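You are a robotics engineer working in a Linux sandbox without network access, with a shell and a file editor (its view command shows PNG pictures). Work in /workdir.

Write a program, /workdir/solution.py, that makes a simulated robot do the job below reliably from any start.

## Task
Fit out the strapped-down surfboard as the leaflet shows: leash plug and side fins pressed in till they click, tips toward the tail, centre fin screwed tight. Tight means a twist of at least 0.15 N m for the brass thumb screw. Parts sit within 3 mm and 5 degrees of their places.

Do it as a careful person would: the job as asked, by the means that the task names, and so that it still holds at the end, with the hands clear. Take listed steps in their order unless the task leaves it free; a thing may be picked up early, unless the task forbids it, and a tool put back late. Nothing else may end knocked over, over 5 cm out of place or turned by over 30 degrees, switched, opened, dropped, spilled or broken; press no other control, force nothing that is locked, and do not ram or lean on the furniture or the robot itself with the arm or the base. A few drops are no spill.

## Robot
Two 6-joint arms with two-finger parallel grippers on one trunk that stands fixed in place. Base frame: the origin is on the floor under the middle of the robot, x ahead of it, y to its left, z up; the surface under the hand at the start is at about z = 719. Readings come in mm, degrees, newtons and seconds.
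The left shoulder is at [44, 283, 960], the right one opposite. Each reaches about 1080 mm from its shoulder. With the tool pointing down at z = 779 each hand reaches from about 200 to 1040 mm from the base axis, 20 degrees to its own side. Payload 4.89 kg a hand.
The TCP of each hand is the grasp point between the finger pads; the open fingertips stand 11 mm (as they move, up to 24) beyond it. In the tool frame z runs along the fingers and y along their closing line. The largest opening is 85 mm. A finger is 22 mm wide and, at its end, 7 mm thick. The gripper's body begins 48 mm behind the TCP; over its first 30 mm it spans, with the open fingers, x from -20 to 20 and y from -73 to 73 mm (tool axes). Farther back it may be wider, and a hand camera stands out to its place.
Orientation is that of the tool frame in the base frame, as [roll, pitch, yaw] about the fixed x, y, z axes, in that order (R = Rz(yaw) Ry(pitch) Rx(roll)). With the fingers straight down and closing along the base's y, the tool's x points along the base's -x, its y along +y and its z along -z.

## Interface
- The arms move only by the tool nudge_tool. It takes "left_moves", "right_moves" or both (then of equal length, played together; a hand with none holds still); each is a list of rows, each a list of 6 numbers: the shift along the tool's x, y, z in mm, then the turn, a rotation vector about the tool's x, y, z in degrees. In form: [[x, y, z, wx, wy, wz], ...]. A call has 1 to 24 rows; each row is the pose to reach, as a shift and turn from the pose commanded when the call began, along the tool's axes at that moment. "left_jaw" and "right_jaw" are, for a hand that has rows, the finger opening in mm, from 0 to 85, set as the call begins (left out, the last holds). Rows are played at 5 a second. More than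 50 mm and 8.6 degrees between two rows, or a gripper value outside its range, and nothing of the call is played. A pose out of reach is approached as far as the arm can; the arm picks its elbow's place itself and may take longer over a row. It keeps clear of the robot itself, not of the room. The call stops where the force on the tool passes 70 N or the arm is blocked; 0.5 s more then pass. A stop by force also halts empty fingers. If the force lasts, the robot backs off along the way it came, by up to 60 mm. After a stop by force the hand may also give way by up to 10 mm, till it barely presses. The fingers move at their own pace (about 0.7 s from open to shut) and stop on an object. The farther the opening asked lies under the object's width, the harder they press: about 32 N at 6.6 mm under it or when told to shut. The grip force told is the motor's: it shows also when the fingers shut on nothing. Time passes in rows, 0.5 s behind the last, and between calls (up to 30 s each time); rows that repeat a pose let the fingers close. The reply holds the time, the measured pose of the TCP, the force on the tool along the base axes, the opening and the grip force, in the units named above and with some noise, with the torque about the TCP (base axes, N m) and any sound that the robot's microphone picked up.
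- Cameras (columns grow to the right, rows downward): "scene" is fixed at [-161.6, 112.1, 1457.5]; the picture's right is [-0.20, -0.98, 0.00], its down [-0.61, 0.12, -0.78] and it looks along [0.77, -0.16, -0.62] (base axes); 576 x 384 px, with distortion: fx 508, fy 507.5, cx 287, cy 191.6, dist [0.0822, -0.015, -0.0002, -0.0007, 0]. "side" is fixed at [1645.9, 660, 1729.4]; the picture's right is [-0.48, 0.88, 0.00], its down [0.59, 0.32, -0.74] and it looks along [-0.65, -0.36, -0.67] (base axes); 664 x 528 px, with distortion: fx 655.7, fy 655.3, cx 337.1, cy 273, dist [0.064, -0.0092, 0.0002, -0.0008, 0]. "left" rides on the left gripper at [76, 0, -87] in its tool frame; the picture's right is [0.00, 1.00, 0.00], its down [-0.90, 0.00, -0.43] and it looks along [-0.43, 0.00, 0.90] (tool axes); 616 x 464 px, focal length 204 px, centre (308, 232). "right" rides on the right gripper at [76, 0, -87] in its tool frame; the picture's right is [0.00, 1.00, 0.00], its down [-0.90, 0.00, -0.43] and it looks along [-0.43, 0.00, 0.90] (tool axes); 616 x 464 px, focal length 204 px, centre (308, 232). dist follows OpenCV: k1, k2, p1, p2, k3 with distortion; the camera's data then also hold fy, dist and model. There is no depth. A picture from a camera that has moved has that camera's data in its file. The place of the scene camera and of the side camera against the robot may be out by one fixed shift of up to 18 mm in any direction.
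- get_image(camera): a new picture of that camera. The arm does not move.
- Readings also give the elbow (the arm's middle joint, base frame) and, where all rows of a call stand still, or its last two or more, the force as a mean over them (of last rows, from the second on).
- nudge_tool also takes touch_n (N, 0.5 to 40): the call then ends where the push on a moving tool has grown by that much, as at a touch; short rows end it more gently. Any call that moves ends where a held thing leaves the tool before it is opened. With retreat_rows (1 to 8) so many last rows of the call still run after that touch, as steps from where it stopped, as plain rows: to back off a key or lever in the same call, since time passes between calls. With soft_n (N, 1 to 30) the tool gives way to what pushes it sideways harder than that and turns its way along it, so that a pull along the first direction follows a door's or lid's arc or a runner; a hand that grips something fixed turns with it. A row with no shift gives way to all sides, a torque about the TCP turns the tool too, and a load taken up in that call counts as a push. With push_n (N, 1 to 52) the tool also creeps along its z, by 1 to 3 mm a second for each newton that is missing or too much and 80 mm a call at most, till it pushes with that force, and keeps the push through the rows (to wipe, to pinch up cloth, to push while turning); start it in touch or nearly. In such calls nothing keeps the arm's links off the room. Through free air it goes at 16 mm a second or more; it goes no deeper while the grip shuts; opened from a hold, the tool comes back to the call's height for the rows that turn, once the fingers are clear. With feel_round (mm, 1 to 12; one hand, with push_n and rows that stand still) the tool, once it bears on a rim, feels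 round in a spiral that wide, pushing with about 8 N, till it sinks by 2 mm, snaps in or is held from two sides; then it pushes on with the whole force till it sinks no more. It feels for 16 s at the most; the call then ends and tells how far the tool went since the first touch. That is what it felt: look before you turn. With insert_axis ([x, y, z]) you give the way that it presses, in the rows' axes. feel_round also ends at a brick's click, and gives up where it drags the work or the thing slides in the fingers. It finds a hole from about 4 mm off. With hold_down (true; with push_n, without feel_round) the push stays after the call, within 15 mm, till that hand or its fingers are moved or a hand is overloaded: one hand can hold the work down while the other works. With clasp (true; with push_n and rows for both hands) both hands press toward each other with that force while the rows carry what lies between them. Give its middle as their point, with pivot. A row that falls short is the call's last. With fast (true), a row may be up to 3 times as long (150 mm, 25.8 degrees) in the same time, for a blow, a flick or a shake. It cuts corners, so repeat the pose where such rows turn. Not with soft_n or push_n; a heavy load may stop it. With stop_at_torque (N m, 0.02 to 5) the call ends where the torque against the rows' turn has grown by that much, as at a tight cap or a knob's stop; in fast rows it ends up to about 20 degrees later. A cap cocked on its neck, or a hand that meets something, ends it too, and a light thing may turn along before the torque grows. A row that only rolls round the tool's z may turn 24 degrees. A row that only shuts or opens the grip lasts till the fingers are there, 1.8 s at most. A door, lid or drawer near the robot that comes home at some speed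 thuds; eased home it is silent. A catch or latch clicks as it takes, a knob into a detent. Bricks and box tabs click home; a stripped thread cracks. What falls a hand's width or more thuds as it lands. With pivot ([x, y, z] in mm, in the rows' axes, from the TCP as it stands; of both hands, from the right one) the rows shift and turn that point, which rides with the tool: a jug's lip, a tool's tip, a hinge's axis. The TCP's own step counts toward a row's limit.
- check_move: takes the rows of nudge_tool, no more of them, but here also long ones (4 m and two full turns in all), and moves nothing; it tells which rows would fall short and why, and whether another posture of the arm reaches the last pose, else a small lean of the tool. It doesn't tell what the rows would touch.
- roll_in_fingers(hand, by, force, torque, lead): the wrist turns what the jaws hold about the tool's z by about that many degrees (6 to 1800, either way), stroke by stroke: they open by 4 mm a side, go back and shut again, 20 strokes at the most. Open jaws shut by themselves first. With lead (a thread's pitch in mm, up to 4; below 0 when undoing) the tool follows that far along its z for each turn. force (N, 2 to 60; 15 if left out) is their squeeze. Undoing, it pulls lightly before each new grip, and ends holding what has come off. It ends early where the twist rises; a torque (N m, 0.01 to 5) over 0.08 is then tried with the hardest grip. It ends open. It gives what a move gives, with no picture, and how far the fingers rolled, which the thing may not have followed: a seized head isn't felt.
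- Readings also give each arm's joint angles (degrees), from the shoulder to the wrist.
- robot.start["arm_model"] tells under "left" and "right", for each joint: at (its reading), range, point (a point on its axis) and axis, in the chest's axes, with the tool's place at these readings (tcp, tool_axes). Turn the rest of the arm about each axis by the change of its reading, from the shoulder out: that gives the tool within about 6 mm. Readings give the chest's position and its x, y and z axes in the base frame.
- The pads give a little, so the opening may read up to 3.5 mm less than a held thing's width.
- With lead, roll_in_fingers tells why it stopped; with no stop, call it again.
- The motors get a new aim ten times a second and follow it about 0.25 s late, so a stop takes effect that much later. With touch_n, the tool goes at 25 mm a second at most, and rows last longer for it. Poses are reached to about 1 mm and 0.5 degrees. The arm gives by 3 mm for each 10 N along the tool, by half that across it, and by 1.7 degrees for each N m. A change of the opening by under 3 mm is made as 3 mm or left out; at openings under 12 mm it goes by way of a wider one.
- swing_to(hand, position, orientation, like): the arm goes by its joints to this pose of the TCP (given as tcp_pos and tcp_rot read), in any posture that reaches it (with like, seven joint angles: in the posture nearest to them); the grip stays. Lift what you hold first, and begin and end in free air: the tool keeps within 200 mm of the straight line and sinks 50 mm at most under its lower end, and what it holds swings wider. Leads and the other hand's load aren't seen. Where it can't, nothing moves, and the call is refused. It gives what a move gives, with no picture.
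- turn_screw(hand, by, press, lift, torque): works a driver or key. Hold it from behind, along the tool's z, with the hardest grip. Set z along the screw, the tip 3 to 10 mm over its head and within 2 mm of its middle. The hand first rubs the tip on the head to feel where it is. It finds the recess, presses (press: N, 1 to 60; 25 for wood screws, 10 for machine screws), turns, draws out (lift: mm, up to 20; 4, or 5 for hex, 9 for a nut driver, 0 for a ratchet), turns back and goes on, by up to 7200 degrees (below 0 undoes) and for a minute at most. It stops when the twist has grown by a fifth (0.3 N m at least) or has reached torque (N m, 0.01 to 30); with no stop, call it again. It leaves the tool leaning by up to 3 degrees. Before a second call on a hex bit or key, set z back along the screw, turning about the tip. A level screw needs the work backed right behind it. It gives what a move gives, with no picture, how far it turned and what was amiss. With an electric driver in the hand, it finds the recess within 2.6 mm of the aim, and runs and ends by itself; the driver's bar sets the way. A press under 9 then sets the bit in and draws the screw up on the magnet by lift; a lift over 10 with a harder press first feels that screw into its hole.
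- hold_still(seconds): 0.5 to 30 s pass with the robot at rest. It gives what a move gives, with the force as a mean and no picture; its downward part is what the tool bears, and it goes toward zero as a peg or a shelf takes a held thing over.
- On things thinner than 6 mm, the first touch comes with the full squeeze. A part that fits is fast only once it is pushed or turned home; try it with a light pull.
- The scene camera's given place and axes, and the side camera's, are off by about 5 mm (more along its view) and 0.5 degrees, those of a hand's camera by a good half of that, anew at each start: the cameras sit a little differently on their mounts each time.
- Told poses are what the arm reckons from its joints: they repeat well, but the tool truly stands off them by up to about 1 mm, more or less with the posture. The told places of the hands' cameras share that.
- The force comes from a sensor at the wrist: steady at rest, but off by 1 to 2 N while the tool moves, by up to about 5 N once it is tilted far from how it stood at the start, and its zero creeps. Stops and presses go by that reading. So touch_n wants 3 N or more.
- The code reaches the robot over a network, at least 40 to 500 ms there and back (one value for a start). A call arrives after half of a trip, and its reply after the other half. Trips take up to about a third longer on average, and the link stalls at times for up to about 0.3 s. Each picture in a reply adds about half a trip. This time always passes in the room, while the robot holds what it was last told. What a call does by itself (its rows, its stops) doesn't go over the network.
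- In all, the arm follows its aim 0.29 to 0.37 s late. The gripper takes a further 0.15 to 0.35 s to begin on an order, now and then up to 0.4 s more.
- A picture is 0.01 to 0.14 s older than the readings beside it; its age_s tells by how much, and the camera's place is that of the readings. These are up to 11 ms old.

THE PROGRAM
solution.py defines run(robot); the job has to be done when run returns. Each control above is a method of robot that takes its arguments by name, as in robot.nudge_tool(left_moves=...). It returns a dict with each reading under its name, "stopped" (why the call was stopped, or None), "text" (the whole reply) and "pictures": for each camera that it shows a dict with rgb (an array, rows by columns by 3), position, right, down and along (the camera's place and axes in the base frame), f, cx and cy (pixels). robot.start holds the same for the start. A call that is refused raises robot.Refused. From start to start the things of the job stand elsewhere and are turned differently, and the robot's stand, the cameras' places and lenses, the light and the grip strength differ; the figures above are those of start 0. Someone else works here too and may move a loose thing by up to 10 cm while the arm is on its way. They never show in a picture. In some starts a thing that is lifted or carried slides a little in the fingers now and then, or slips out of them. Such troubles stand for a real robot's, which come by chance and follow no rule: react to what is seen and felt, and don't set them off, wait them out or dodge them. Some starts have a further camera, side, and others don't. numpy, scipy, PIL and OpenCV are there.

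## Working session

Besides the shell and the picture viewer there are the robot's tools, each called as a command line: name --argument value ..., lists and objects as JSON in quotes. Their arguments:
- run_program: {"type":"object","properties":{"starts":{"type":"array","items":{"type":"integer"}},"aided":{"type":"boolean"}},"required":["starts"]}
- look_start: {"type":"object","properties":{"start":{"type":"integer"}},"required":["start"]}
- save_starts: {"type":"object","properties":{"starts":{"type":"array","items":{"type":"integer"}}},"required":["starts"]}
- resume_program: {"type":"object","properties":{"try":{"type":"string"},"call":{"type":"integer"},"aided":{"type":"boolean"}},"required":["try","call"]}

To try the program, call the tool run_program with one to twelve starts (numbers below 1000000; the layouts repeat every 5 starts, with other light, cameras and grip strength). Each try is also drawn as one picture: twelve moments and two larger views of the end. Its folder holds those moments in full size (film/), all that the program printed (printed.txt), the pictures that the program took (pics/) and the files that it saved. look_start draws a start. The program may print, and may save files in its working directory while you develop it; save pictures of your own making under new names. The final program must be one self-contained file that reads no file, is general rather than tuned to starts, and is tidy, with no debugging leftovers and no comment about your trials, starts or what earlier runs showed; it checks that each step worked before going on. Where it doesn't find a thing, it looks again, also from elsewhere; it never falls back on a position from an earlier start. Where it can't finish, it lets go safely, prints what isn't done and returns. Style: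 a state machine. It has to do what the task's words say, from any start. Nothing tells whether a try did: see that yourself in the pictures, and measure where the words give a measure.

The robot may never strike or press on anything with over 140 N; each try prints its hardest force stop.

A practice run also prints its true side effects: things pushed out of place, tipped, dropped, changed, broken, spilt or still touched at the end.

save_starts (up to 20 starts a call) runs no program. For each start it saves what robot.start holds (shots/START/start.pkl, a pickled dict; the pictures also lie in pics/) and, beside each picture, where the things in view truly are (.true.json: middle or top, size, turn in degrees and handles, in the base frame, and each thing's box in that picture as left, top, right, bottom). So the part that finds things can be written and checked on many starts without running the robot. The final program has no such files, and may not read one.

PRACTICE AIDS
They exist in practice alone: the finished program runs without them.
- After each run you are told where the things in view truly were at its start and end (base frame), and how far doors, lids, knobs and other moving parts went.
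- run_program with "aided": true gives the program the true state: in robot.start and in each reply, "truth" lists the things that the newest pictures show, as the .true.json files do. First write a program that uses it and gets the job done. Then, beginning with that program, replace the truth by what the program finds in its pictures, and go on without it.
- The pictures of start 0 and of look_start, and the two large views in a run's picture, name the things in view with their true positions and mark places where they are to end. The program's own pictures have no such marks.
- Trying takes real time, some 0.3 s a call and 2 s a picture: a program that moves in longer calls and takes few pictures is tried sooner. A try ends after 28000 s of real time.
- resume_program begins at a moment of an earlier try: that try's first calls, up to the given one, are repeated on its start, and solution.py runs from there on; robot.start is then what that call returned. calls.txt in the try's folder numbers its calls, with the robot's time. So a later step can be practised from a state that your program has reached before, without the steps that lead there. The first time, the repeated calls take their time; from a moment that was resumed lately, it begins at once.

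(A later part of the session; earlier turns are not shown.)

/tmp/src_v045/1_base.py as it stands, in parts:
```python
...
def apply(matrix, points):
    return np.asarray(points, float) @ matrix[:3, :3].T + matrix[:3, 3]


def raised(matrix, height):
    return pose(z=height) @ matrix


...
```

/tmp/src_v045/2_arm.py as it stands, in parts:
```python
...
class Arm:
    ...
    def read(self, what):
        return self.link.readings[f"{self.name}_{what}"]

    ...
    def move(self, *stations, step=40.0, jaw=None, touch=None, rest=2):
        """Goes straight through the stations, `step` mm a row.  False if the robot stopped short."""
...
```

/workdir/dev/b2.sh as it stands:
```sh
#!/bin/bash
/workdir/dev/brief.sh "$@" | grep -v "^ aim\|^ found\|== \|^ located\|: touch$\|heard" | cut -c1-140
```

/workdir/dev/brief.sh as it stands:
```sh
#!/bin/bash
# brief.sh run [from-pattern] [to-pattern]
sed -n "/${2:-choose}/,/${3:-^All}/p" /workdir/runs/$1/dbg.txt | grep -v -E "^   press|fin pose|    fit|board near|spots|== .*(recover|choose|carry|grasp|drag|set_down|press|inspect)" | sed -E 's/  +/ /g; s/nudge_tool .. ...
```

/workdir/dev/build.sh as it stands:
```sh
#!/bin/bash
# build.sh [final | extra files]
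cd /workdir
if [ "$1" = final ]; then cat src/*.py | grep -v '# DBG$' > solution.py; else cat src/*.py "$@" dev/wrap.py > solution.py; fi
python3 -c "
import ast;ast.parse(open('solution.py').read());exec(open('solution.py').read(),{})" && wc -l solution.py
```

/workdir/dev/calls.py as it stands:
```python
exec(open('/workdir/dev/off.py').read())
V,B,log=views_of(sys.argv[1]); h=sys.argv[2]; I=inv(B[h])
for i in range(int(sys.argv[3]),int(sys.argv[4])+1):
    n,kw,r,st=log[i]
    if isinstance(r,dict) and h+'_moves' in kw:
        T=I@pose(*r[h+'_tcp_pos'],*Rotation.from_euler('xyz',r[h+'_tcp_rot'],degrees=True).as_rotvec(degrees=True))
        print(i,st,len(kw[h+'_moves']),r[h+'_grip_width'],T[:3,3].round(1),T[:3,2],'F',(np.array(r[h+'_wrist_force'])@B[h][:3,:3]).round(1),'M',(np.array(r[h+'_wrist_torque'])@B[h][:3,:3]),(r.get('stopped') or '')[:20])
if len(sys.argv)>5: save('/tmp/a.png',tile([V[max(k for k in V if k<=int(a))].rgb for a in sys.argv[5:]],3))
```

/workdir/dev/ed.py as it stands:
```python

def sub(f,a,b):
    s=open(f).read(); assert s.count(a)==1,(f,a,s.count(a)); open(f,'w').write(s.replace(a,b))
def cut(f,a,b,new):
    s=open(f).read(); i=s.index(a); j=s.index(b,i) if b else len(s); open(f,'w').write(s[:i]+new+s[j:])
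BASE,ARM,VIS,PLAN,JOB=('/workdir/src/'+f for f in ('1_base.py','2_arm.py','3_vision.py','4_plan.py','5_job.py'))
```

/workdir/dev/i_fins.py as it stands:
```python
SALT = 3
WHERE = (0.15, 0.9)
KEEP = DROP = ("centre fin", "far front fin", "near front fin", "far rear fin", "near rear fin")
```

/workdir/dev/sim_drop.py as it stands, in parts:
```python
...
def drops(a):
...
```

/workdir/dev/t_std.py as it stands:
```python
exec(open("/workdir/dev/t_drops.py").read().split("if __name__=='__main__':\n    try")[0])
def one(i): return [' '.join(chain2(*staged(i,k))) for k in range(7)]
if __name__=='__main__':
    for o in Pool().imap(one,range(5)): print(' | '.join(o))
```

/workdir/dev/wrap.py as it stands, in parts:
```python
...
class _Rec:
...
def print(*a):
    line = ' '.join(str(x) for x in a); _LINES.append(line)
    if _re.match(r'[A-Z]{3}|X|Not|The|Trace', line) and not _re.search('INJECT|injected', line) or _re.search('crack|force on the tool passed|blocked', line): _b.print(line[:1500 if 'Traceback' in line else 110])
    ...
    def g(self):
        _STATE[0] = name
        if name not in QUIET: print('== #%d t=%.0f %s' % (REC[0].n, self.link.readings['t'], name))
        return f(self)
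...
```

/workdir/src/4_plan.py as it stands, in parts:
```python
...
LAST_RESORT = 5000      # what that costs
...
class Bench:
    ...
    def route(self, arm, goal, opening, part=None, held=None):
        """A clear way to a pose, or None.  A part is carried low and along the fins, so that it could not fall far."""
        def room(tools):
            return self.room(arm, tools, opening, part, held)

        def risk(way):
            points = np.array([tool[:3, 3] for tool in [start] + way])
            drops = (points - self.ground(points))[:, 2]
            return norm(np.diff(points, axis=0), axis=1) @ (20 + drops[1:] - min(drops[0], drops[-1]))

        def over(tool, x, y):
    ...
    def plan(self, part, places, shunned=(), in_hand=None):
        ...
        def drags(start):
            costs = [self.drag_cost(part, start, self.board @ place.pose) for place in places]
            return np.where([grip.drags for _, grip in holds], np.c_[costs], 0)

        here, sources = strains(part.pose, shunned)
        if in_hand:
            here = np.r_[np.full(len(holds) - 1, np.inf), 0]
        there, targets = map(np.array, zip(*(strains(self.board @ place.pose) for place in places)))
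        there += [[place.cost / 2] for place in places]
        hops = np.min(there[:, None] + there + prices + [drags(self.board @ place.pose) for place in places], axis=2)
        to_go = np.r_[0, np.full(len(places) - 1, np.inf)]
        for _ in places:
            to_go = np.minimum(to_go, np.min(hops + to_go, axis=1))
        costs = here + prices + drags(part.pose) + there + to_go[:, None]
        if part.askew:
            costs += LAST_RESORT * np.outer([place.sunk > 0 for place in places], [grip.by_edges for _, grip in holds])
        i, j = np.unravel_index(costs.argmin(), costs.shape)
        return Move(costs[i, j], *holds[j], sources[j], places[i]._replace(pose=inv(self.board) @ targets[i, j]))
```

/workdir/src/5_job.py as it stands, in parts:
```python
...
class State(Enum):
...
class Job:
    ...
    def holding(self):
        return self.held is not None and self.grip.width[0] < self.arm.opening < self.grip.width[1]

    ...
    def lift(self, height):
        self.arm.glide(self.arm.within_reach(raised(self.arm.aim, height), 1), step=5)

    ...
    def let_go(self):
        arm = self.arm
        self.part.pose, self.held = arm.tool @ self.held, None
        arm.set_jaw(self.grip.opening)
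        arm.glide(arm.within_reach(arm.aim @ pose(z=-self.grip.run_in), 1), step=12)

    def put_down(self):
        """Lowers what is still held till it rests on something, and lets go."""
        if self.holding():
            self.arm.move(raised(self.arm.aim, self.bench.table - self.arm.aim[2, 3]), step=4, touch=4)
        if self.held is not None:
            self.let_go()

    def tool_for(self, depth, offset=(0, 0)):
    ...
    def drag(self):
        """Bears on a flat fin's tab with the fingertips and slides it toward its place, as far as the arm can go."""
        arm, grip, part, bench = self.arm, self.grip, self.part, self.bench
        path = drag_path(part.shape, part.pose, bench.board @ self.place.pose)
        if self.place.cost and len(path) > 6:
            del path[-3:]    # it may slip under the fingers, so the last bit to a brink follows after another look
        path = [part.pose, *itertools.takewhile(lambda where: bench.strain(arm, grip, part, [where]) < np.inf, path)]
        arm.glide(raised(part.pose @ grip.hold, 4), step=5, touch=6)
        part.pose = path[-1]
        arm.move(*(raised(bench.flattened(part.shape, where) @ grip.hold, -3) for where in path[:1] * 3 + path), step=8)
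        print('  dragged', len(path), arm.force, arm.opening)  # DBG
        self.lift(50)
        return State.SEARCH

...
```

```bash
cd /workdir && python3 - <<'E'
exec(open('dev/ed.py').read())
sub(PLAN,'''            return norm(np.diff(points, axis=0), axis=1) @ (20 + drops[1:] - min(drops[0], drops[-1]))
''','''            outward = np.maximum(0, np.abs(apply(inv(self.board), points[1:])[:, 1] - 10 * self.far_side) - 70)
            return norm(np.diff(points, axis=0), axis=1) @ (20 + drops[1:] - min(drops[0], drops[-1]) + 2 * outward)
''')
sub(PLAN,'''"""A clear way to a pose, or None.  A part is carried low and along the fins, so that it could not fall far."""''',
'''"""A clear way to a pose, or None.  A part is carried low and away from the edges, so that it can't fall far."""''')
E
time OMP_NUM_THREADS=1 python3 dev/t_lanes.py 40 | tail -21
```

```text
L0 k3 len778 lost 0  [[158 58 103] [30 60 148] [-134 60 148] [-243 60 148]]
L1 k3 len846 lost 0  [[162 43 71] [56 60 148] [-111 60 146] [-251 60 146]]
L2 k3 len764 lost 0  [[157 -53 74] [33 -60 129] [-128 -60 129] [-235 -60 129]]
L3 k3 len753 lost 0  [[157 -65 70] [33 -60 125] [-128 -60 125] [-235 -60 125]]
L4 k3 len772 lost 0  [[148 59 96] [6 60 129] [-154 60 129] [-261 60 129]]
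L0 k4 len781 lost 0  [[148 -62 90] [6 -60 125] [-155 -60 125] [-262 -60 125]]
L1 k4 len792 lost 0  [[157 -53 70] [33 -60 125] [-128 -60 125] [-262 -60 125]]
L2 k4 len753 lost 0  [[157 -65 74] [33 -60 129] [-128 -60 129] [-235 -60 129]]
L3 k4 len763 lost 0  [[157 -53 70] [33 -60 125] [-128 -60 125] [-235 -60 125]]
L4 k4 len781 lost 0  [[148 -62 90] [6 -60 125] [-155 -60 125] [-262 -60 125]]
L0 k5 len561 lost 0  [[178 30 38] [125 44 97] [19 70 110] [-61 90 110]]
L1 k5 len710 lost 0  [[215 -18 38] [123 60 88] [12 60 113] [-90 60 112]]
L2 k5 len611 lost 0  [[188 45 51] [113 60 124] [-20 60 124] [-100 60 130]]
L3 k5 len706 lost 0  [[217 -18 54] [131 60 79] [3 60 125] [-78 60 125]]
L4 k5 len561 lost 0  [[178 30 38] [125 44 97] [19 70 110] [-61 90 110]]
L0 k6 len634 lost 1  [[185 -83 42] [114 -60 113] [-13 -60 116] [-115 -60 112]]
L1 k6 len613 lost 0  [[165 -55 38] [114 -60 113] [-13 -60 116] [-115 -60 112]]
L2 k6 len634 lost 1  [[185 -83 42] [114 -60 113] [-13 -60 116] [-115 -60 112]]
L3 k6 len613 lost 0  [[165 -55 38] [114 -60 113] [-13 -60 116] [-115 -60 112]]
L4 k6 len634 lost 1  [[185 -83 42] [114 -60 113] [-13 -60 116] [-115 -60 112]]
0.003
real	1m7.997s
user	2m9.896s
sys	0m0.418s
```

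```bash
cd /workdir && cp /tmp/drops_keep.pkl dev/cases/drops.pkl; dev/build.sh dev/i_fins.py dev/inject.py && OMP_NUM_THREADS=1 python3 dev/t_std.py | cut -c1-250
```

```text
2062 solution.py
r0 | l0 | l0 | l35 | l0 | l0 | l0
l0 | l0 | l0 | l25 | l0 | l0 | l0
r0 | r0 | r20 | r10>s-299 l150 | r10 | r45 | r0
r0 | r0 | r0 | r0>s-299 l150 | r0 | r30 | r0
r0 | l0 | l0 | l10 | l0 | l0 | l0
```

run_program --starts '[125,127,128,129,130]' --aided true

```text
start 125: the program ran to its end; ended at 2064 s after 680 calls; force stops 0; side effects: none; picture: runs/046_start125/film.png
truly, at the start (base frame, mm): teal centre fin middle [439.0, -121.0, 798.0], turned -129.0 degrees; orange side fin middle [386.0, -103.0, 787.0], turned -129.0 degrees; orange side fin middle [510.0, -203.0, 787.0], turned -129.0 degrees; yellow side fin middle [346.0, -68.0, 776.0], turned -129.0 degrees; yellow side fin middle [470.0, -168.0, 776.0], turned -129.0 degrees; brass thumb screw middle [415.0, 11.0, 741.0], turned -129.0 degrees; red leash plug middle [465.0, -30.0, 746.0], turned -133.0 degrees; leaflet middle [791.0, -195.0, 852.0], turned -130.0 degrees
truly, at the end (base frame, mm): teal centre fin middle [786.0, 200.0, 869.0], turned -129.0 degrees; orange side fin middle [786.0, 415.0, 859.0], turned -129.0 degrees; orange side fin middle [997.0, 246.0, 859.0], turned -129.0 degrees; yellow side fin middle [885.0, 147.0, 848.0], turned -129.0 degrees; yellow side fin middle [713.0, 285.0, 848.0], turned -129.0 degrees; brass thumb screw middle [415.0, 11.0, 741.0], turned -129.0 degrees; red leash plug middle [437.0, -65.0, 746.0], turned -111.0 degrees
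CARRY: the part slipped out of the left hand
ENTER: the teal centre fin touches too early
CARRY: the part slipped out of the right hand
CARRY: the part slipped out of the left hand
snaps 4 tight 0

start 127: the program ran to its end; ended at 1690 s after 570 calls; force stops 0; side effects: fin plug on the floor; picture: runs/046_start127/film.png
truly, at the start (base frame, mm): teal centre fin middle [708.0, -456.0, 804.0], turned -99.0 degrees; orange side fin middle [653.0, -467.0, 793.0], turned -99.0 degrees; orange side fin middle [810.0, -492.0, 793.0], turned -99.0 degrees; yellow side fin middle [601.0, -457.0, 782.0], turned -99.0 degrees; yellow side fin middle [758.0, -481.0, 782.0], turned -99.0 degrees; brass thumb screw middle [621.0, -354.0, 746.0], turned -99.0 degrees; red leash plug middle [678.0, -368.0, 752.0], turned -101.0 degrees
truly, at the end (base frame, mm): teal centre fin middle [848.0, -4.0, 875.0], turned -99.0 degrees; orange side fin middle [1007.0, 140.0, 865.0], turned -99.0 degrees; orange side fin middle [741.0, 182.0, 865.0], turned -99.0 degrees; yellow side fin middle [743.0, 32.0, 854.0], turned -99.0 degrees; brass thumb screw middle [621.0, -354.0, 746.0], turned -99.0 degrees; red leash plug middle [-182.0, 1197.0, 17.0], turned 123.0 degrees
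snaps 4 tight 0

start 128: the program ran to its end; ended at 1707 s after 528 calls; force stops 0; side effects: fin plug on the floor; picture: runs/046_start128/film.png
truly, at the start (base frame, mm): teal centre fin middle [665.0, -516.0, 801.0], turned -104.0 degrees; orange side fin middle [608.0, -522.0, 790.0], turned -104.0 degrees; orange side fin middle [763.0, -560.0, 790.0], turned -104.0 degrees; yellow side fin middle [557.0, -507.0, 779.0], turned -104.0 degrees; yellow side fin middle [712.0, -545.0, 779.0], turned -104.0 degrees; brass thumb screw middle [586.0, -406.0, 743.0], turned -104.0 degrees; red leash plug middle [645.0, -427.0, 749.0], turned -110.0 degrees
truly, at the end (base frame, mm): teal centre fin middle [844.0, -77.0, 872.0], turned -104.0 degrees; orange side fin middle [1015.0, 52.0, 862.0], turned -104.0 degrees; orange side fin middle [753.0, 117.0, 862.0], turned -104.0 degrees; yellow side fin middle [955.0, -85.0, 851.0], turned -104.0 degrees; yellow side fin middle [742.0, -32.0, 851.0], turned -104.0 degrees; brass thumb screw middle [584.0, -407.0, 747.0], turned -102.0 degrees; red leash plug middle [173.0, -549.0, 14.0], turned 1.0 degrees
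snaps 4 tight 0

start 129: the program ran to its end; ended at 2065 s after 649 calls; force stops 0; side effects: fin large1 on the floor; picture: runs/046_start129/film.png
truly, at the start (base frame, mm): teal centre fin middle [462.0, -69.0, 797.0], turned -121.0 degrees; orange side fin middle [406.0, -59.0, 786.0], turned -121.0 degrees; orange side fin middle [543.0, -140.0, 786.0], turned -121.0 degrees; yellow side fin middle [362.0, -30.0, 775.0], turned -121.0 degrees; yellow side fin middle [498.0, -111.0, 775.0], turned -121.0 degrees; brass thumb screw middle [419.0, 59.0, 739.0], turned -121.0 degrees; red leash plug middle [456.0, 25.0, 745.0], turned -123.0 degrees; leaflet middle [903.0, -42.0, 851.0], turned -106.0 degrees
truly, at the end (base frame, mm): teal centre fin middle [760.0, 298.0, 868.0], turned -121.0 degrees; orange side fin middle [962.0, 373.0, 858.0], turned -121.0 degrees; orange side fin middle [-299.0, 708.0, 1.0], turned -66.0 degrees; yellow side fin middle [362.0, -30.0, 775.0], turned -121.0 degrees; yellow side fin middle [498.0, -111.0, 775.0], turned -121.0 degrees; brass thumb screw middle [419.0, 59.0, 739.0], turned -121.0 degrees; red leash plug middle [456.0, 25.0, 745.0], turned -123.0 degrees; truck hanger middle [249.0, -749.0, 798.0], turned -121.0 degrees; leaflet middle [574.0, -884.0, 851.0], turned -121.0 degrees
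INSPECT: the orange side fin is not seen in its place
CARRY: the orange side fin is not in the fingers
The orange side fin is nowhere to be seen.
SKIP near front fin
Not done: near front fin, far rear fin, near rear fin
snaps 1 tight 0

start 130: the program ran to its end; ended at 2476 s after 742 calls; force stops 0; side effects: none; picture: runs/046_start130/film.png
truly, at the start (base frame, mm): teal centre fin middle [439.0, -121.0, 798.0], turned -129.0 degrees; orange side fin middle [386.0, -103.0, 787.0], turned -129.0 degrees; orange side fin middle [510.0, -203.0, 787.0], turned -129.0 degrees; yellow side fin middle [346.0, -68.0, 776.0], turned -129.0 degrees; yellow side fin middle [470.0, -168.0, 776.0], turned -129.0 degrees; brass thumb screw middle [415.0, 11.0, 741.0], turned -129.0 degrees; red leash plug middle [465.0, -30.0, 746.0], turned -133.0 degrees; leaflet middle [791.0, -195.0, 852.0], turned -130.0 degrees
truly, at the end (base frame, mm): teal centre fin middle [787.0, 200.0, 869.0], turned -129.0 degrees; orange side fin middle [786.0, 415.0, 859.0], turned -129.0 degrees; orange side fin middle [997.0, 246.0, 859.0], turned -129.0 degrees; yellow side fin middle [885.0, 147.0, 848.0], turned -129.0 degrees; yellow side fin middle [713.0, 285.0, 848.0], turned -129.0 degrees; brass thumb screw middle [415.0, 11.0, 741.0], turned -129.0 degrees; red leash plug middle [458.0, -11.0, 746.0], turned -131.0 degrees
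CARRY: the part slipped out of the left hand
ENTER: the orange side fin touches too early
snaps 4 tight 0
```

```bash
cd /workdir; dev/b2.sh 046_start129 "INJECT near front" "nowhere" | head -24; for s in 127 128; do echo == $s; grep -n -E "INJECT|thud|cost" runs/046_start$s/dbg.txt | cut -c1-110; done
```

```text
INJECT near front fin [-208 -60 125.]
CARRY: injected
Found orange 0.96 277 [-231 13 3.] E[827 382 811] y-132 t90 f811 T[828 383 811] y-132 t91 f806
near front fin left cost 1647 g300D lean 5 5 to [-316 -57 3.] 
 dragged 6 [-0.64 -1.55 6.93] 71
Found orange 0.88 257 [-297 -13 3.] E[838 452 811] y-131 t90 f811 T[839 452 811] y-132 t91 f806
near front fin left cost 1122 g300D lean 5 5 to [-385 -167 3.] 
 dragged 19 [1.48 -1.74 5.46] 70
Found orange 0.78 225 [-363 -182 3.] E[722 601 811] y104 t90 f811 T[723 600 811] y105 t91 f806
near front fin left cost 1140 g900E lean 20 76 to [-300 -135 1.] final
 shut 39 34 [-0.12 -0.78 2.13] [0.31 -0.5 -0.7 0.02 0 -0.06]
 in hand [-0.89 1.41 -0.18 0.41 -1.55 0.23] 0.85
 expect E[730 512 891] y-120 t1.7 f826 39 T[732 513 891] y-121 t2 f826
 deep (array([-0.37, -1.13]), np.float64(0.2355529743468363)) [0.58 0.82 0.73]
 sits orange [-1.52 -0.01 -0.91 0 -0.36 0 ] 0.13 8 paint 0.17 left [-10 -139 155] T[782 482 811] y-121 t91 f806
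 sits orange [-0.51 0 1.1 -0 0.73 0 ] 0.03 2 paint 0.23 left [33 136 154 ] T[782 482 811] y-121 t91 f806
 sits orange [-2.25 0.06 0.27 -0.01 3.66 0 ] 0.11 7 paint 0.18 left [-144 -120 180] T[782 482 811] y-121 t91 f806
INSPECT: the orange is not seen in its place
Found orange 0.81 233 [-292 -77 3.] E[782 480 811] y-121 t90 f811 T[782 482 811] y-121 t91 f806
near front fin left cost 1189 g300D lean 5 5 to [-385 -167 3.] 
 dragged 21 [1.63 -1.23 7.42] 70
Found orange 0.78 224 [-364 -197 3.] E[710 609 811] y105 t90 f811 T[711 608 811] y105 t91 f806
near front fin left cost 1160 g920E lean 20 76 to [-300 -135 1.] final
 shut 39 34 [-0.2 -0.63 0.2 ] [-0.45 -0.08 -0.12 -0.18 -0 0.05]
== 127
18:centre fin right cost 210 g0 lean 0 0 to [-113.   -0.    1.] final
24:INJECT centre fin [182. -13.  92.]
25:      #47 nudge_tool ['heard: thud']
28:      #48 hold_still ['heard: thud, thud']
45:centre fin right cost 928 g320 lean 27 25 to [-312. -151.    4.] 
69:centre fin right cost 235 g25 lean 90 25 to [-113.   -0.    1.] final
88:far front fin right cost 572 g10 lean 10 10 to [-300. -135.    1.] 
106:far front fin left cost 351 g150E lean 53 53 to [-300.  135.    1.] final
111:INJECT far front fin [-282.   90.  114.]
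130:far front fin left cost 1390 g340D lean 35 35 to [-259. -151.    3.] 
151:far front fin left cost 941 g300D lean 5 5 to [ -74. -102.    3.] 
172:far front fin left cost 377 g150E lean 40 53 to [-300.  135.    1.] final
196:near front fin right cost 221 g10 lean 10 10 to [-300. -135.    1.] final
202:INJECT near front fin [-47. -60. 125.]
221:near front fin left cost 227 g0 lean 2 0 to [-300. -135.    1.] final
253:far rear fin right cost 253 g45 lean 45 45 to [-150.  110.    1.] final
259:INJECT far rear fin [ 33.  60. 123.]
278:far rear fin right cost 759 g300 lean 5 5 to [ -70. -109.    3.] 
302:far rear fin right cost 255 g45 lean 90 45 to [-150.  110.    1.] final
323:near rear fin right cost 210 g0 lean 0 0 to [-150. -110.    1.] final
329:INJECT near rear fin [240. -39.  43.]
348:near rear fin right cost 886 g300 lean 5 5 to [-124. -129.    3.] 
386:near rear fin left cost 912 g320 lean 25 25 to [-376. -174.    3.] 
410:near rear fin right cost 235 g25 lean 90 25 to [-150. -110.    1.] final
== 128
18:centre fin right cost 210 g0 lean 0 0 to [-113.    0.    1.] final
24:INJECT centre fin [113.   0. 140.]
57:centre fin right cost 211 g0 lean 0 0 to [-113.    0.    1.] final
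78:far front fin right cost 562 g0 lean 0 0 to [-300. -135.    1.] 
96:far front fin left cost 351 g150E lean 53 53 to [-300.  135.    1.] final
101:INJECT far front fin [-283.   90.  113.]
120:far front fin left cost 715 g150E lean 54 40 to [ -74. -102.    3.] 
145:far front fin left cost 358 g150E lean 40 53 to [-300.  135.    1.] final
169:near front fin right cost 211 g0 lean 0 0 to [-300. -135.    1.] final
175:INJECT near front fin [148. -56.  90.]
176:      #243 nudge_tool ['heard: thud, thud']
179:      #244 hold_still ['heard: thud']
196:near front fin right cost 1148 g300D lean 11 5 to [ 104. -190.  -87.] 
217:near front fin right cost 1102 g500E lean 21 30 to [-376. -166.    3.] 
242:near front fin right cost 241 g30 lean 90 30 to [-300. -135.    1.] final
265:far rear fin right cost 236 g25 lean 25 25 to [-150.  110.    1.] final
271:INJECT far rear fin [-53.  60. 123.]
272:      #361 nudge_tool ['heard: thud']
291:far rear fin right cost 2087 g920D lean 25 25 to [ 104. -198.  -87.] 
312:far rear fin left cost 908 g300 lean 5 5 to [-376. -174.    3.] 
336:far rear fin right cost 243 g30 lean 90 30 to [-150.  110.    1.] final
358:near rear fin right cost 210 g0 lean 0 0 to [-150. -110.    1.] final
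364:INJECT near rear fin [190. -49.  38.]
383:near rear fin right cost 211 g0 lean 1 0 to [-150. -110.    1.] final
```

```bash
cd /workdir && grep -n -A26 "cost 1140" runs/046_start129/dbg.txt | grep -v "    fit\|fin pose" | cut -c1-190;  grep -n -A14 "cost 1160" runs/046_start129/dbg.txt | cut -c1-190; grep -h -E "g(9|13)[02]0E" runs/0[3-4]*/dbg.txt | sed -E 's/cost [0-9]+//' | cut -c1-100
```

```text
254:near front fin left cost 1140 g900E lean 20 76 to [-300. -135.    1.] final
255-== #333 t=1099 locate
256-  located [-0.06  0.   -0.15  0.    0.11 -0.  ] 0.92 91
257-== #335 t=1108 grasp
258-  shut 39.9 34.9 [-0.12 -0.78  2.13] [ 0.31 -0.5  -0.7   0.02  0.   -0.06]
259-== #338 t=1118 carry
260-  in hand [-0.89  1.41 -0.18  0.41 -1.55  0.23] 0.85
261-  expect E[730.9 512.4 891.3] y-120.3 t1.7 f826.4 39.9 T[732 513 891] y-121 t2 f826
262-  board near [-0.12 -0.37  0.68  0.    0.   -0.03] 1.0 50
263-== #343 t=1138 enter
264-      #345 nudge_tool ["stopped in row 6 (left hand): the force on the tool changed by as much as was asked; the commanded pose now lies on the row's line, as far along as th"]
265-   aim [0. 0.] at [0.08 0.87] 0.5 F [-0.91  0.13  0.43] False
266-      #348 nudge_tool ["stopped in row 5 (left hand): the force on the tool changed by as much as was asked; the commanded pose now lies on the row's line, as far along as th"]
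267-   aim [ 0.  -0.7] at [ 0.2  -0.28] 0.5 F [-0.68 -0.66  0.13] False
268-      #351 nudge_tool ["stopped in row 6 (left hand): the force on the tool changed by as much as was asked; the commanded pose now lies on the row's line, as far along as th"]
269-   aim [0.  0.7] at [-0.33  1.14] 0.5 F [-0.11  0.14  0.33] False
270-      #354 nudge_tool ["stopped in row 5 (left hand): the force on the tool changed by as much as was asked; the commanded pose now lies on the row's line, as far along as th"]
271-   aim [ 0.  -1.4] at [-0.17 -1.67] 0.4 F [-0.63 -0.16 -0.07] False
272-      #357 nudge_tool ["stopped in row 5 (left hand): the force on the tool changed by as much as was asked; the commanded pose now lies on the row's line, as far along as th"]
273-   aim [0.  1.4] at [-0.21  1.09] 0.7 F [-0.5   0.03 -0.17] False
274-      #360 nudge_tool ["stopped in row 5 (left hand): the force on the tool changed by as much as was asked; the commanded pose now lies on the row's line, as far along as th"]
275-   aim [1.6 0. ] at [0.86 0.17] 0.6 F [-0.47  0.16  0.43] False
276-      #363 nudge_tool ["stopped in row 5 (left hand): the force on the tool changed by as much as was asked; the commanded pose now lies on the row's line, as far along as th"]
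277-   aim [-1.6  0. ] at [-1.64 -0.22] 0.5 F [-0.27 -0.18  0.63] False
278-      #366 nudge_tool ["stopped in row 6 (left hand): the force on the tool changed by as much as was asked; the commanded pose now lies on the row's line, as far along as th"]
279-   aim [ 1.6 -0.7] at [ 1.39 -0.64] 0.5 F [-0.97  0.22  0.63] False
280-      #369 nudge_tool ["stopped in row 6 (left hand): the force on the tool changed by as much as was asked; the commanded pose now lies on the row's line, as far along as th"]
341:near front fin left cost 1160 g920E lean 20 76 to [-300. -135.    1.] final
342-== #442 t=1381 locate
343-== #444 t=1389 grasp
344-  shut 39.9 34.7 [-0.2  -0.63  0.2 ] [-0.45 -0.08 -0.12 -0.18 -0.    0.05]
345-== #447 t=1399 carry
346-CARRY: the orange side fin is not in the fingers
347-== #449 t=1410 recover
348-      #452 nudge_tool ['heard: thud']
349-== #452 t=1418 search
350-  fin pose 0.65 [896.91 727.37 832.05 -95.93  -9.47  92.33]
351-  fin pose 0.6 [931.03 715.19 827.91 -83.01 -32.97  91.03]
352-  fin pose 0.59 [ 905.26  723.56  824.65   -1.8  -136.21  -85.07]
353-    fit 0.95 60 [-559.97  -92.79   17.76  100.22  -72.87   -2.55] 124
354-    fit 0.0 0 [-560.16 -100.06   24.29   40.05   89.64  -97.36] 83
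355-    fit 0.0 0 [-567.03  -64.5    20.14   13.14   92.9  -104.73] 78
near front fin left  g900E lean 19 0 to [-376. -166.    3.] 
near front fin right  g900E lean 15 0 to [-376. -166.    3.] 
centre fin right  g900E lean 15 0 to [-326. -153.    4.] 
centre fin left  g1300E lean 14 50 to [-388. -159.    4.] 
near front fin left  g900E lean 20 76 to [-300. -135.    1.] final
near front fin left  g920E lean 20 76 to [-300. -135.    1.] final
```

```bash
cd /workdir && sed -n 281,305p runs/046_start129/dbg.txt | grep -v "stopped in" | cut -c1-150; python3 - <<'E'
import glob,re,collections
C=collections.defaultdict(list)
for f in sorted(glob.glob('runs/0[2-4]*/dbg.txt')):
    k=None
    for l in open(f):
        m=re.match(r'(.*?) (left|right) cost \d+ g(\d+)(\w*) lean (\d+) (\d+)',l)
        if m: k=[(int(m[3])//50*50 if m[4] else 0,m[4]),0,'',f[5:-8]] if 'fin' in m[1] else None
        if k and l.startswith('   aim'):
            if not k[1]: C[k[0]].append(k)
            k[1]+=1
        if k and re.match(r'(ENTER|PRESS_FIN|INSPECT):',l): k[2]+=l[0]
for k,v in sorted(C.items()): print(k,len(v),collections.Counter(f'{x[1]}{x[2]}' for x in v).most_common())
E
```

```text
   aim [1.6 0.7] at [1.63 0.32] 0.6 F [-0.76 -0.13  0.63] False
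   aim [-1.6 -0.7] at [-2.   -0.21] 0.4 F [-0.66 -0.3   0.53] False
   aim [-1.6  0.7] at [-1.77  0.98] 0.5 F [-0.33  0.13  0.43] False
   aim [ 0.  -2.1] at [-0.46 -2.43] 0.3 F [-0.86  0.63  0.73] False
   aim [0.  2.1] at [-0.44  2.25] 2.4 F [-0.18  0.45  0.23] False
   aim [ 1.6 -1.4] at [ 0.71 -0.66] 0.3 F [-0.79  2.22  0.2 ] True
== #384 t=1212 press_fin
   deep (array([-0.37, -1.13]), np.float64(0.2355529743468363)) [0.58 0.82 0.73]
   press [ 0.27 -0.07 -0.1 ] tool over mouth 106.0 F [-0.73 -0.4   5.71] 39.6
== #389 t=1222 inspect
  board near [-0.24  0.36  0.05  0.    0.    0.03] 0.69 43
  sits orange side fin [-1.52 -0.01 -0.91  0.   -0.36  0.  ] 0.13 8 paint 0.17 left [ -10.38 -139.52  155.51] T[782 482 811] y-121 t91 f806
  board near [-0.14 -0.05  0.26  0.    0.    0.08] 0.7 45
  sits orange side fin [-0.51  0.    1.1  -0.    0.73  0.  ] 0.03 2 paint 0.23 left [ 33.91 136.49 154.6 ] T[782 482 811] y-121 t91 f806
  board near [-0.46  0.66  0.06  0.    0.    0.07] 0.7 45
  sits orange side fin [-2.25  0.06  0.27 -0.01  3.66  0.  ] 0.11 7 paint 0.18 left [-144.48 -120.52  180.07] T[782 482 811] y-121 t91 f806
INSPECT: the orange side fin is not seen in its place
== #397 t=1247 recover
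== #398 t=1251 search
  fin pose 0.7 [745.46 517.37 814.19 -52.93  93.73 -89.75]
(0, '') 163 [('1', 116), ('2', 12), ('3', 8), ('2E', 6), ('6', 6), ('5', 4), ('10', 2), ('1E', 2), ('7', 2), ('2I', 1), ('15', 1), ('4EEEE', 1), ('23I', 1), ('6E', 1)]
(150, 'E') 22 [('1', 13), ('3', 2), ('2', 2), ('4', 2), ('6', 1), ('12E', 1), ('16', 1)]
(500, 'E') 16 [('1', 4), ('3', 3), ('2', 2), ('41EEI', 1), ('27E', 1), ('8', 1), ('42E', 1), ('4', 1), ('5', 1), ('12', 1)]
(900, 'E') 1 [('14I', 1)]
```

```bash
cd /workdir && OMP_NUM_THREADS=1 python3 dev/calls.py 046_start129 left 444 456 444 457 461; sed -n 355,372p runs/046_start129/dbg.txt | grep -v "fin pose" | cut -c1-170
```

```text
445 grasp 12 60.0 [-355.4 -255.3   12.5] [-0.02  0.34 -0.94] F [0.4 0.6 1.6] M [-0.17  0.    0.  ] 
446 grasp 7 39.9 [-355.4 -255.3   12.6] [-0.02  0.34 -0.94] F [0.3 0.7 1.6] M [-0.21 -0.01  0.  ] 
447 grasp 8 39.9 [-355.6 -255.3   38. ] [-0.02  0.34 -0.94] F [0.  0.  0.3] M [-0.1  -0.03 -0.05] 
448 carry 24 37.2 [-260.5 -149.7  146.8] [-0.22  0.93 -0.29] F [1.4 2.7 5.7] M [-0.94 -0.2   0.24] 
449 carry 4 15.9 [-254.8 -144.6  147. ] [-0.24  0.94 -0.25] F [1.6 2.7 7.7] M [-1.   -0.12  0.3 ] 
451 recover 7 60.3 [-254.7 -144.6  147.2] [-0.23  0.94 -0.25] F [1.  3.  5.8] M [-0.97 -0.23  0.24] 
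452 recover 7 60.0 [-243.6 -190.7  159.7] [-0.23  0.94 -0.25] F [1.5 3.1 5.8] M [-0.95 -0.19  0.3 ] 
453 search 18 85.2 [-362.9  -42.9  211. ] [ 0.  0. -1.] F [-0.4 -0.3 -0.3] M [ 0.02 -0.09 -0.06] 
454 search 3 85.2 [-362.9  -42.9  212.1] [ 0.  0. -1.] F [-0.5  0.3 -0.5] M [-0.06 -0.1  -0.06] 
456 search 13 85.2 [-197.9 -181.6  211.8] [ 0.  0. -1.] F [-0.3 -0.1  0.7] M [-0.02 -0.07 -0.06] 
    fit 0.0 0 [-567.03  -64.5    20.14   13.14   92.9  -104.73] 78
  found orange side fin 0.95 60 [-579. -129.   -3.] E[878.4 760.8 803.8] y-179.3 t123.9 f781.9 T[962 373 858] y-121 t0 f794
    fit 0.0 0 [-580.05 -126.37    2.08   37.37  103.51 -104.72] 89
    fit 0.0 0 [-558.85  -86.93   16.06   98.25  -53.88  -15.07] 112
    fit 0.0 0 [-620.17 -190.92  -19.75   24.86   80.61  103.86] 71
Found orange side fin 0.0 0 [-587. -171.   -3.] E[847.1 790.1 803.1] y60.1 t89.3 f762.2 T[962 373 858] y-121 t0 f794
    fit 0.0 0 [ 349.26   18.5   -24.44 -157.56   -4.48   24.96] 153
    fit 0.0 0 [ 372.19   20.99  -32.57 -148.15  -10.49   60.42] 132
    fit 0.0 0 [361.52  37.34 -61.73  -1.01 -68.42   0.8 ] 68
  found orange side fin 0.0 0 [344.  35. -67.] E[ 553.5 -121.4  737. ] y-114.1 t152.9 f663.2 T[962 373 858] y-121 t0 f794
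    fit 0.0 0 [ 349.26   18.5   -24.44 -157.56   -4.48   24.96] 153
    fit 0.0 0 [355.01  36.7  -71.08   0.     0.    -0.04] 0
```

```bash
cd /workdir && python3 - <<'E'
exec(open('dev/ed.py').read())
sub(JOB,'''        """Lowers what is still held till it rests on something, and lets go."""
        if self.holding():
            self.arm.move(raised(self.arm.aim, self.bench.table - self.arm.aim[2, 3]), step=4, touch=4)
        if self.held is not None:
            self.let_go()
''','''        """Lowers what is still in the fingers, however it hangs there, till it rests on something; and lets go."""
        arm = self.arm
        if self.held is not None:
            if arm.opening > 1.5 and arm.read("gripper_force") > 10:
                arm.move(raised(arm.aim, self.bench.table - arm.aim[2, 3]), step=4, touch=4)
            self.let_go()
''')
sub(PLAN,'''        there += [[place.cost / 2] for place in places]
''','''        unsure = np.outer([place.sunk > 0 for place in places], [grip.by_edges for _, grip in holds])
        there += (unsure * [grip.cost for _, grip in holds] + np.c_[[place.cost for place in places]]) / 2
''')
sub(PLAN,'''        costs = here + prices + drags(part.pose) + there + to_go[:, None]
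        if part.askew:
            costs += LAST_RESORT * np.outer([place.sunk > 0 for place in places], [grip.by_edges for _, grip in holds])
''','''        costs = here + prices + drags(part.pose) + there + to_go[:, None] + LAST_RESORT * part.askew * unsure
''')
sub(JOB,'''        self.lift(50)
        return State.SEARCH''','''        self.lift(50)
        return State.SEARCH''')
E
OMP_NUM_THREADS=1 python3 dev/t_std.py | cut -c1-250; dev/build.sh; cp -r src /tmp/src_v047
```

```text
r0 | l0 | l0 | l35 | l0 | l0 | l0
l0 | l0 | l0 | l25 | l0 | l0 | l0
r0 | r0 | r20 | r10>s-299 l150 | r10 | r45 | r0
r0 | r0 | r0 | r0>s-299 l150 | r0 | r30 | r0
r0 | l0 | l0 | l10 | l0 | l0 | l0
2028 solution.py
```

run_program --starts '[56,57,58,59,60,61,62,63,64,65,66,67]'

```text
start 56: the program ran to its end; ended at 751 s after 234 calls; force stops 0; side effects: none; picture: runs/047_start56/film.png
truly, at the start (base frame, mm): teal centre fin middle [485.0, -61.0, 794.0], turned -122.0 degrees; orange side fin middle [429.0, -50.0, 783.0], turned -122.0 degrees; orange side fin middle [564.0, -134.0, 783.0], turned -122.0 degrees; yellow side fin middle [386.0, -20.0, 773.0], turned -122.0 degrees; yellow side fin middle [521.0, -104.0, 773.0], turned -122.0 degrees; brass thumb screw middle [444.0, 67.0, 737.0], turned -122.0 degrees; red leash plug middle [494.0, 32.0, 743.0], turned -117.0 degrees
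truly, at the end (base frame, mm): teal centre fin middle [791.0, 300.0, 866.0], turned -122.0 degrees; orange side fin middle [994.0, 370.0, 855.0], turned -122.0 degrees; orange side fin middle [765.0, 513.0, 855.0], turned -122.0 degrees; yellow side fin middle [894.0, 258.0, 845.0], turned -122.0 degrees; yellow side fin middle [708.0, 374.0, 845.0], turned -122.0 degrees; brass thumb screw middle [833.0, 367.0, 809.0], turned -99.0 degrees; red leash plug middle [727.0, 196.0, 800.0], turned 58.0 degrees; truck hanger middle [258.0, -737.0, 795.0], turned -122.0 degrees; leaflet middle [580.0, -878.0, 848.0], turned -122.0 degrees
snaps 5 tight 1

start 57: the program ran to its end; ended at 871 s after 276 calls; force stops 0; side effects: none; picture: runs/047_start57/film.png
truly, at the start (base frame, mm): teal centre fin middle [708.0, -456.0, 804.0], turned -99.0 degrees; orange side fin middle [653.0, -467.0, 793.0], turned -99.0 degrees; orange side fin middle [810.0, -492.0, 793.0], turned -99.0 degrees; yellow side fin middle [600.0, -457.0, 782.0], turned -99.0 degrees; yellow side fin middle [758.0, -482.0, 782.0], turned -99.0 degrees; brass thumb screw middle [621.0, -354.0, 746.0], turned -99.0 degrees; red leash plug middle [678.0, -368.0, 752.0], turned -101.0 degrees
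truly, at the end (base frame, mm): teal centre fin middle [849.0, -4.0, 875.0], turned -99.0 degrees; orange side fin middle [1008.0, 140.0, 865.0], turned -99.0 degrees; orange side fin middle [741.0, 182.0, 865.0], turned -99.0 degrees; yellow side fin middle [960.0, -2.0, 854.0], turned -99.0 degrees; yellow side fin middle [743.0, 32.0, 854.0], turned -99.0 degrees; brass thumb screw middle [861.0, 74.0, 818.0], turned -69.0 degrees; red leash plug middle [830.0, -124.0, 809.0], turned -99.0 degrees
CARRY: the part slipped out of the right hand
snaps 5 tight 1

start 58: the program ran to its end; ended at 950 s after 316 calls; force stops 0; side effects: none; picture: runs/047_start58/film.png
truly, at the start (base frame, mm): teal centre fin middle [665.0, -516.0, 801.0], turned -104.0 degrees; orange side fin middle [608.0, -522.0, 790.0], turned -104.0 degrees; orange side fin middle [763.0, -560.0, 790.0], turned -104.0 degrees; yellow side fin middle [557.0, -507.0, 779.0], turned -104.0 degrees; yellow side fin middle [712.0, -545.0, 779.0], turned -104.0 degrees; brass thumb screw middle [586.0, -406.0, 743.0], turned -104.0 degrees; red leash plug middle [645.0, -427.0, 749.0], turned -110.0 degrees
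truly, at the end (base frame, mm): teal centre fin middle [844.0, -78.0, 872.0], turned -104.0 degrees; orange side fin middle [1015.0, 52.0, 862.0], turned -104.0 degrees; orange side fin middle [753.0, 117.0, 862.0], turned -104.0 degrees; yellow side fin middle [955.0, -85.0, 851.0], turned -104.0 degrees; yellow side fin middle [742.0, -32.0, 851.0], turned -104.0 degrees; brass thumb screw middle [863.0, 0.0, 815.0], turned 48.0 degrees; red leash plug middle [815.0, -196.0, 806.0], turned -104.0 degrees
snaps 5 tight 1

start 59: the program ran to its end; ended at 733 s after 228 calls; force stops 0; side effects: none; picture: runs/047_start59/film.png
truly, at the start (base frame, mm): teal centre fin middle [462.0, -69.0, 797.0], turned -121.0 degrees; orange side fin middle [406.0, -59.0, 786.0], turned -121.0 degrees; orange side fin middle [543.0, -140.0, 786.0], turned -121.0 degrees; yellow side fin middle [362.0, -30.0, 775.0], turned -121.0 degrees; yellow side fin middle [498.0, -111.0, 775.0], turned -121.0 degrees; brass thumb screw middle [419.0, 59.0, 739.0], turned -121.0 degrees; red leash plug middle [456.0, 25.0, 745.0], turned -123.0 degrees
truly, at the end (base frame, mm): teal centre fin middle [760.0, 298.0, 868.0], turned -121.0 degrees; orange side fin middle [962.0, 373.0, 858.0], turned -121.0 degrees; orange side fin middle [729.0, 511.0, 858.0], turned -121.0 degrees; yellow side fin middle [865.0, 259.0, 847.0], turned -121.0 degrees; yellow side fin middle [675.0, 371.0, 847.0], turned -121.0 degrees; brass thumb screw middle [801.0, 367.0, 811.0], turned -89.0 degrees; red leash plug middle [698.0, 194.0, 802.0], turned -122.0 degrees; truck hanger middle [249.0, -749.0, 798.0], turned -121.0 degrees; leaflet middle [574.0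, -884.0, 851.0], turned -121.0 degrees
snaps 5 tight 1

start 60: the program ran to its end; ended at 746 s after 230 calls; force stops 0; side effects: none; picture: runs/047_start60/film.png
truly, at the start (base frame, mm): teal centre fin middle [439.0, -121.0, 798.0], turned -129.0 degrees; orange side fin middle [386.0, -103.0, 787.0], turned -129.0 degrees; orange side fin middle [510.0, -203.0, 787.0], turned -129.0 degrees; yellow side fin middle [346.0, -68.0, 776.0], turned -129.0 degrees; yellow side fin middle [470.0, -168.0, 776.0], turned -129.0 degrees; brass thumb screw middle [415.0, 11.0, 741.0], turned -129.0 degrees; red leash plug middle [465.0, -30.0, 746.0], turned -133.0 degrees; leaflet middle [791.0, -195.0, 852.0], turned -130.0 degrees
truly, at the end (base frame, mm): teal centre fin middle [786.0, 200.0, 869.0], turned -129.0 degrees; orange side fin middle [786.0, 415.0, 859.0], turned -129.0 degrees; orange side fin middle [997.0, 246.0, 859.0], turned -129.0 degrees; yellow side fin middle [885.0, 147.0, 848.0], turned -129.0 degrees; yellow side fin middle [713.0, 285.0, 848.0], turned -129.0 degrees; brass thumb screw middle [837.0, 262.0, 813.0], turned -98.0 degrees; red leash plug middle [710.0, 106.0, 803.0], turned -129.0 degrees
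snaps 5 tight 1

start 61: the program ran to its end; ended at 842 s after 237 calls; force stops 0; side effects: none; picture: runs/047_start61/film.png
truly, at the start (base frame, mm): teal centre fin middle [485.0, -61.0, 794.0], turned -122.0 degrees; orange side fin middle [429.0, -50.0, 783.0], turned -122.0 degrees; orange side fin middle [564.0, -134.0, 783.0], turned -122.0 degrees; yellow side fin middle [386.0, -20.0, 773.0], turned -122.0 degrees; yellow side fin middle [521.0, -104.0, 773.0], turned -122.0 degrees; brass thumb screw middle [444.0, 67.0, 737.0], turned -122.0 degrees; red leash plug middle [494.0, 32.0, 743.0], turned -117.0 degrees; leaflet middle [876.0, -130.0, 848.0], turned -108.0 degrees
truly, at the end (base frame, mm): teal centre fin middle [790.0, 300.0, 866.0], turned -122.0 degrees; orange side fin middle [994.0, 370.0, 855.0], turned -122.0 degrees; orange side fin middle [765.0, 513.0, 855.0], turned -122.0 degrees; yellow side fin middle [894.0, 258.0, 845.0], turned -122.0 degrees; yellow side fin middle [708.0, 374.0, 845.0], turned -122.0 degrees; brass thumb screw middle [833.0, 367.0, 809.0], turned -106.0 degrees; red leash plug middle [727.0, 196.0, 800.0], turned 59.0 degrees; truck hanger middle [258.0, -737.0, 795.0], turned -122.0 degrees; leaflet middle [580.0, -878.0, 848.0], turned -122.0 degrees
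snaps 5 tight 1

start 62: the program ran to its end; ended at 1563 s after 493 calls; force stops 0; side effects: none; picture: runs/047_start62/film.png
truly, at the start (base frame, mm): teal centre fin middle [708.0, -456.0, 804.0], turned -99.0 degrees; orange side fin middle [653.0, -467.0, 793.0], turned -99.0 degrees; orange side fin middle [810.0, -492.0, 793.0], turned -99.0 degrees; yellow side fin middle [601.0, -457.0, 782.0], turned -99.0 degrees; yellow side fin middle [758.0, -481.0, 782.0], turned -99.0 degrees; brass thumb screw middle [621.0, -354.0, 746.0], turned -99.0 degrees; red leash plug middle [678.0, -368.0, 752.0], turned -101.0 degrees
truly, at the end (base frame, mm): teal centre fin middle [848.0, -4.0, 875.0], turned -99.0 degrees; orange side fin middle [1007.0, 140.0, 865.0], turned -99.0 degrees; orange side fin middle [741.0, 182.0, 865.0], turned -99.0 degrees; yellow side fin middle [960.0, -2.0, 854.0], turned -99.0 degrees; yellow side fin middle [743.0, 32.0, 854.0], turned -99.0 degrees; brass thumb screw middle [861.0, 75.0, 818.0], turned 78.0 degrees; red leash plug middle [830.0, -124.0, 809.0], turned -99.0 degrees
ENTER: the teal centre fin touches too early
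ENTER: the orange side fin touches too early
ENTER: the part slipped out of the left hand
ENTER: the yellow side fin touches too early
snaps 5 tight 1

start 63: the program ran to its end; ended at 1384 s after 478 calls; force stops 0; side effects: none; picture: runs/047_start63/film.png
truly, at the start (base frame, mm): teal centre fin middle [665.0, -516.0, 801.0], turned -104.0 degrees; orange side fin middle [608.0, -522.0, 790.0], turned -104.0 degrees; orange side fin middle [763.0, -560.0, 790.0], turned -104.0 degrees; yellow side fin middle [557.0, -507.0, 779.0], turned -104.0 degrees; yellow side fin middle [712.0, -545.0, 779.0], turned -104.0 degrees; brass thumb screw middle [586.0, -406.0, 743.0], turned -104.0 degrees; red leash plug middle [645.0, -427.0, 749.0], turned -110.0 degrees
truly, at the end (base frame, mm): teal centre fin middle [843.0, -78.0, 872.0], turned -104.0 degrees; orange side fin middle [1015.0, 52.0, 862.0], turned -104.0 degrees; orange side fin middle [753.0, 117.0, 862.0], turned -104.0 degrees; yellow side fin middle [955.0, -85.0, 851.0], turned -104.0 degrees; yellow side fin middle [742.0, -32.0, 851.0], turned -104.0 degrees; brass thumb screw middle [863.0, 0.0, 815.0], turned -61.0 degrees; red leash plug middle [815.0, -196.0, 806.0], turned -104.0 degrees
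CARRY: the part slipped out of the right hand
GRASP: the part slipped out of the right hand
GRASP: the part slipped out of the right hand
CARRY: the part slipped out of the right hand
CARRY: the part slipped out of the right hand
ENTER: the yellow side fin touches too early
snaps 5 tight 1

start 64: the program ran to its end; ended at 797 s after 238 calls; force stops 0; side effects: none; picture: runs/047_start64/film.png
truly, at the start (base frame, mm): teal centre fin middle [462.0, -69.0, 797.0], turned -121.0 degrees; orange side fin middle [406.0, -59.0, 786.0], turned -121.0 degrees; orange side fin middle [543.0, -140.0, 786.0], turned -121.0 degrees; yellow side fin middle [362.0, -30.0, 775.0], turned -121.0 degrees; yellow side fin middle [498.0, -111.0, 775.0], turned -121.0 degrees; brass thumb screw middle [419.0, 59.0, 739.0], turned -121.0 degrees; red leash plug middle [456.0, 25.0, 745.0], turned -123.0 degrees
truly, at the end (base frame, mm): teal centre fin middle [760.0, 298.0, 868.0], turned -121.0 degrees; orange side fin middle [962.0, 373.0, 858.0], turned -121.0 degrees; orange side fin middle [729.0, 511.0, 858.0], turned -121.0 degrees; yellow side fin middle [865.0, 259.0, 847.0], turned -121.0 degrees; yellow side fin middle [675.0, 371.0, 847.0], turned -121.0 degrees; brass thumb screw middle [801.0, 367.0, 811.0], turned -123.0 degrees; red leash plug middle [698.0, 194.0, 802.0], turned -122.0 degrees; truck hanger middle [249.0, -749.0, 798.0], turned -121.0 degrees; leaflet middle [574.0, -884.0, 851.0], turned -121.0 degrees
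snaps 5 tight 1

start 65: the program ran to its end; ended at 791 s after 227 calls; force stops 0; side effects: none; picture: runs/047_start65/film.png
truly, at the start (base frame, mm): teal centre fin middle [439.0, -121.0, 798.0], turned -129.0 degrees; orange side fin middle [386.0, -103.0, 787.0], turned -129.0 degrees; orange side fin middle [510.0, -203.0, 787.0], turned -129.0 degrees; yellow side fin middle [346.0, -68.0, 776.0], turned -129.0 degrees; yellow side fin middle [470.0, -168.0, 776.0], turned -129.0 degrees; brass thumb screw middle [415.0, 11.0, 741.0], turned -129.0 degrees; red leash plug middle [465.0, -30.0, 746.0], turned -133.0 degrees; leaflet middle [791.0, -195.0, 852.0], turned -130.0 degrees
truly, at the end (base frame, mm): teal centre fin middle [786.0, 200.0, 869.0], turned -129.0 degrees; orange side fin middle [786.0, 415.0, 859.0], turned -129.0 degrees; orange side fin middle [997.0, 246.0, 859.0], turned -129.0 degrees; yellow side fin middle [885.0, 147.0, 848.0], turned -129.0 degrees; yellow side fin middle [713.0, 285.0, 848.0], turned -129.0 degrees; brass thumb screw middle [837.0, 262.0, 813.0], turned -100.0 degrees; red leash plug middle [710.0, 106.0, 803.0], turned -129.0 degrees
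snaps 5 tight 1

start 66: the program ran to its end; ended at 837 s after 252 calls; force stops 0; side effects: none; picture: runs/047_start66/film.png
truly, at the start (base frame, mm): teal centre fin middle [485.0, -61.0, 794.0], turned -122.0 degrees; orange side fin middle [429.0, -50.0, 783.0], turned -122.0 degrees; orange side fin middle [564.0, -134.0, 783.0], turned -122.0 degrees; yellow side fin middle [386.0, -20.0, 773.0], turned -122.0 degrees; yellow side fin middle [521.0, -104.0, 773.0], turned -122.0 degrees; brass thumb screw middle [444.0, 67.0, 737.0], turned -122.0 degrees; red leash plug middle [494.0, 32.0, 743.0], turned -117.0 degrees; leaflet middle [876.0, -130.0, 848.0], turned -108.0 degrees
truly, at the end (base frame, mm): teal centre fin middle [791.0, 299.0, 866.0], turned -122.0 degrees; orange side fin middle [994.0, 370.0, 855.0], turned -122.0 degrees; orange side fin middle [765.0, 513.0, 855.0], turned -122.0 degrees; yellow side fin middle [894.0, 258.0, 845.0], turned -122.0 degrees; yellow side fin middle [708.0, 374.0, 845.0], turned -122.0 degrees; brass thumb screw middle [833.0, 367.0, 809.0], turned -114.0 degrees; red leash plug middle [727.0, 196.0, 800.0], turned 58.0 degrees; truck hanger middle [258.0, -737.0, 795.0], turned -122.0 degrees; leaflet middle [580.0, -878.0, 848.0], turned -122.0 degrees
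snaps 5 tight 1

start 67: the program ran to its end; ended at 916 s after 259 calls; force stops 0; side effects: none; picture: runs/047_start67/film.png
truly, at the start (base frame, mm): teal centre fin middle [708.0, -456.0, 804.0], turned -99.0 degrees; orange side fin middle [653.0, -467.0, 793.0], turned -99.0 degrees; orange side fin middle [810.0, -492.0, 793.0], turned -99.0 degrees; yellow side fin middle [601.0, -457.0, 782.0], turned -99.0 degrees; yellow side fin middle [758.0, -481.0, 782.0], turned -99.0 degrees; brass thumb screw middle [621.0, -354.0, 746.0], turned -99.0 degrees; red leash plug middle [678.0, -368.0, 752.0], turned -101.0 degrees
truly, at the end (base frame, mm): teal centre fin middle [848.0, -4.0, 875.0], turned -99.0 degrees; orange side fin middle [1007.0, 140.0, 865.0], turned -99.0 degrees; orange side fin middle [741.0, 182.0, 865.0], turned -99.0 degrees; yellow side fin middle [960.0, -2.0, 854.0], turned -99.0 degrees; yellow side fin middle [743.0, 32.0, 854.0], turned -99.0 degrees; brass thumb screw middle [861.0, 75.0, 818.0], turned -61.0 degrees; red leash plug middle [830.0, -124.0, 809.0], turned -100.0 degrees
snaps 5 tight 1
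```

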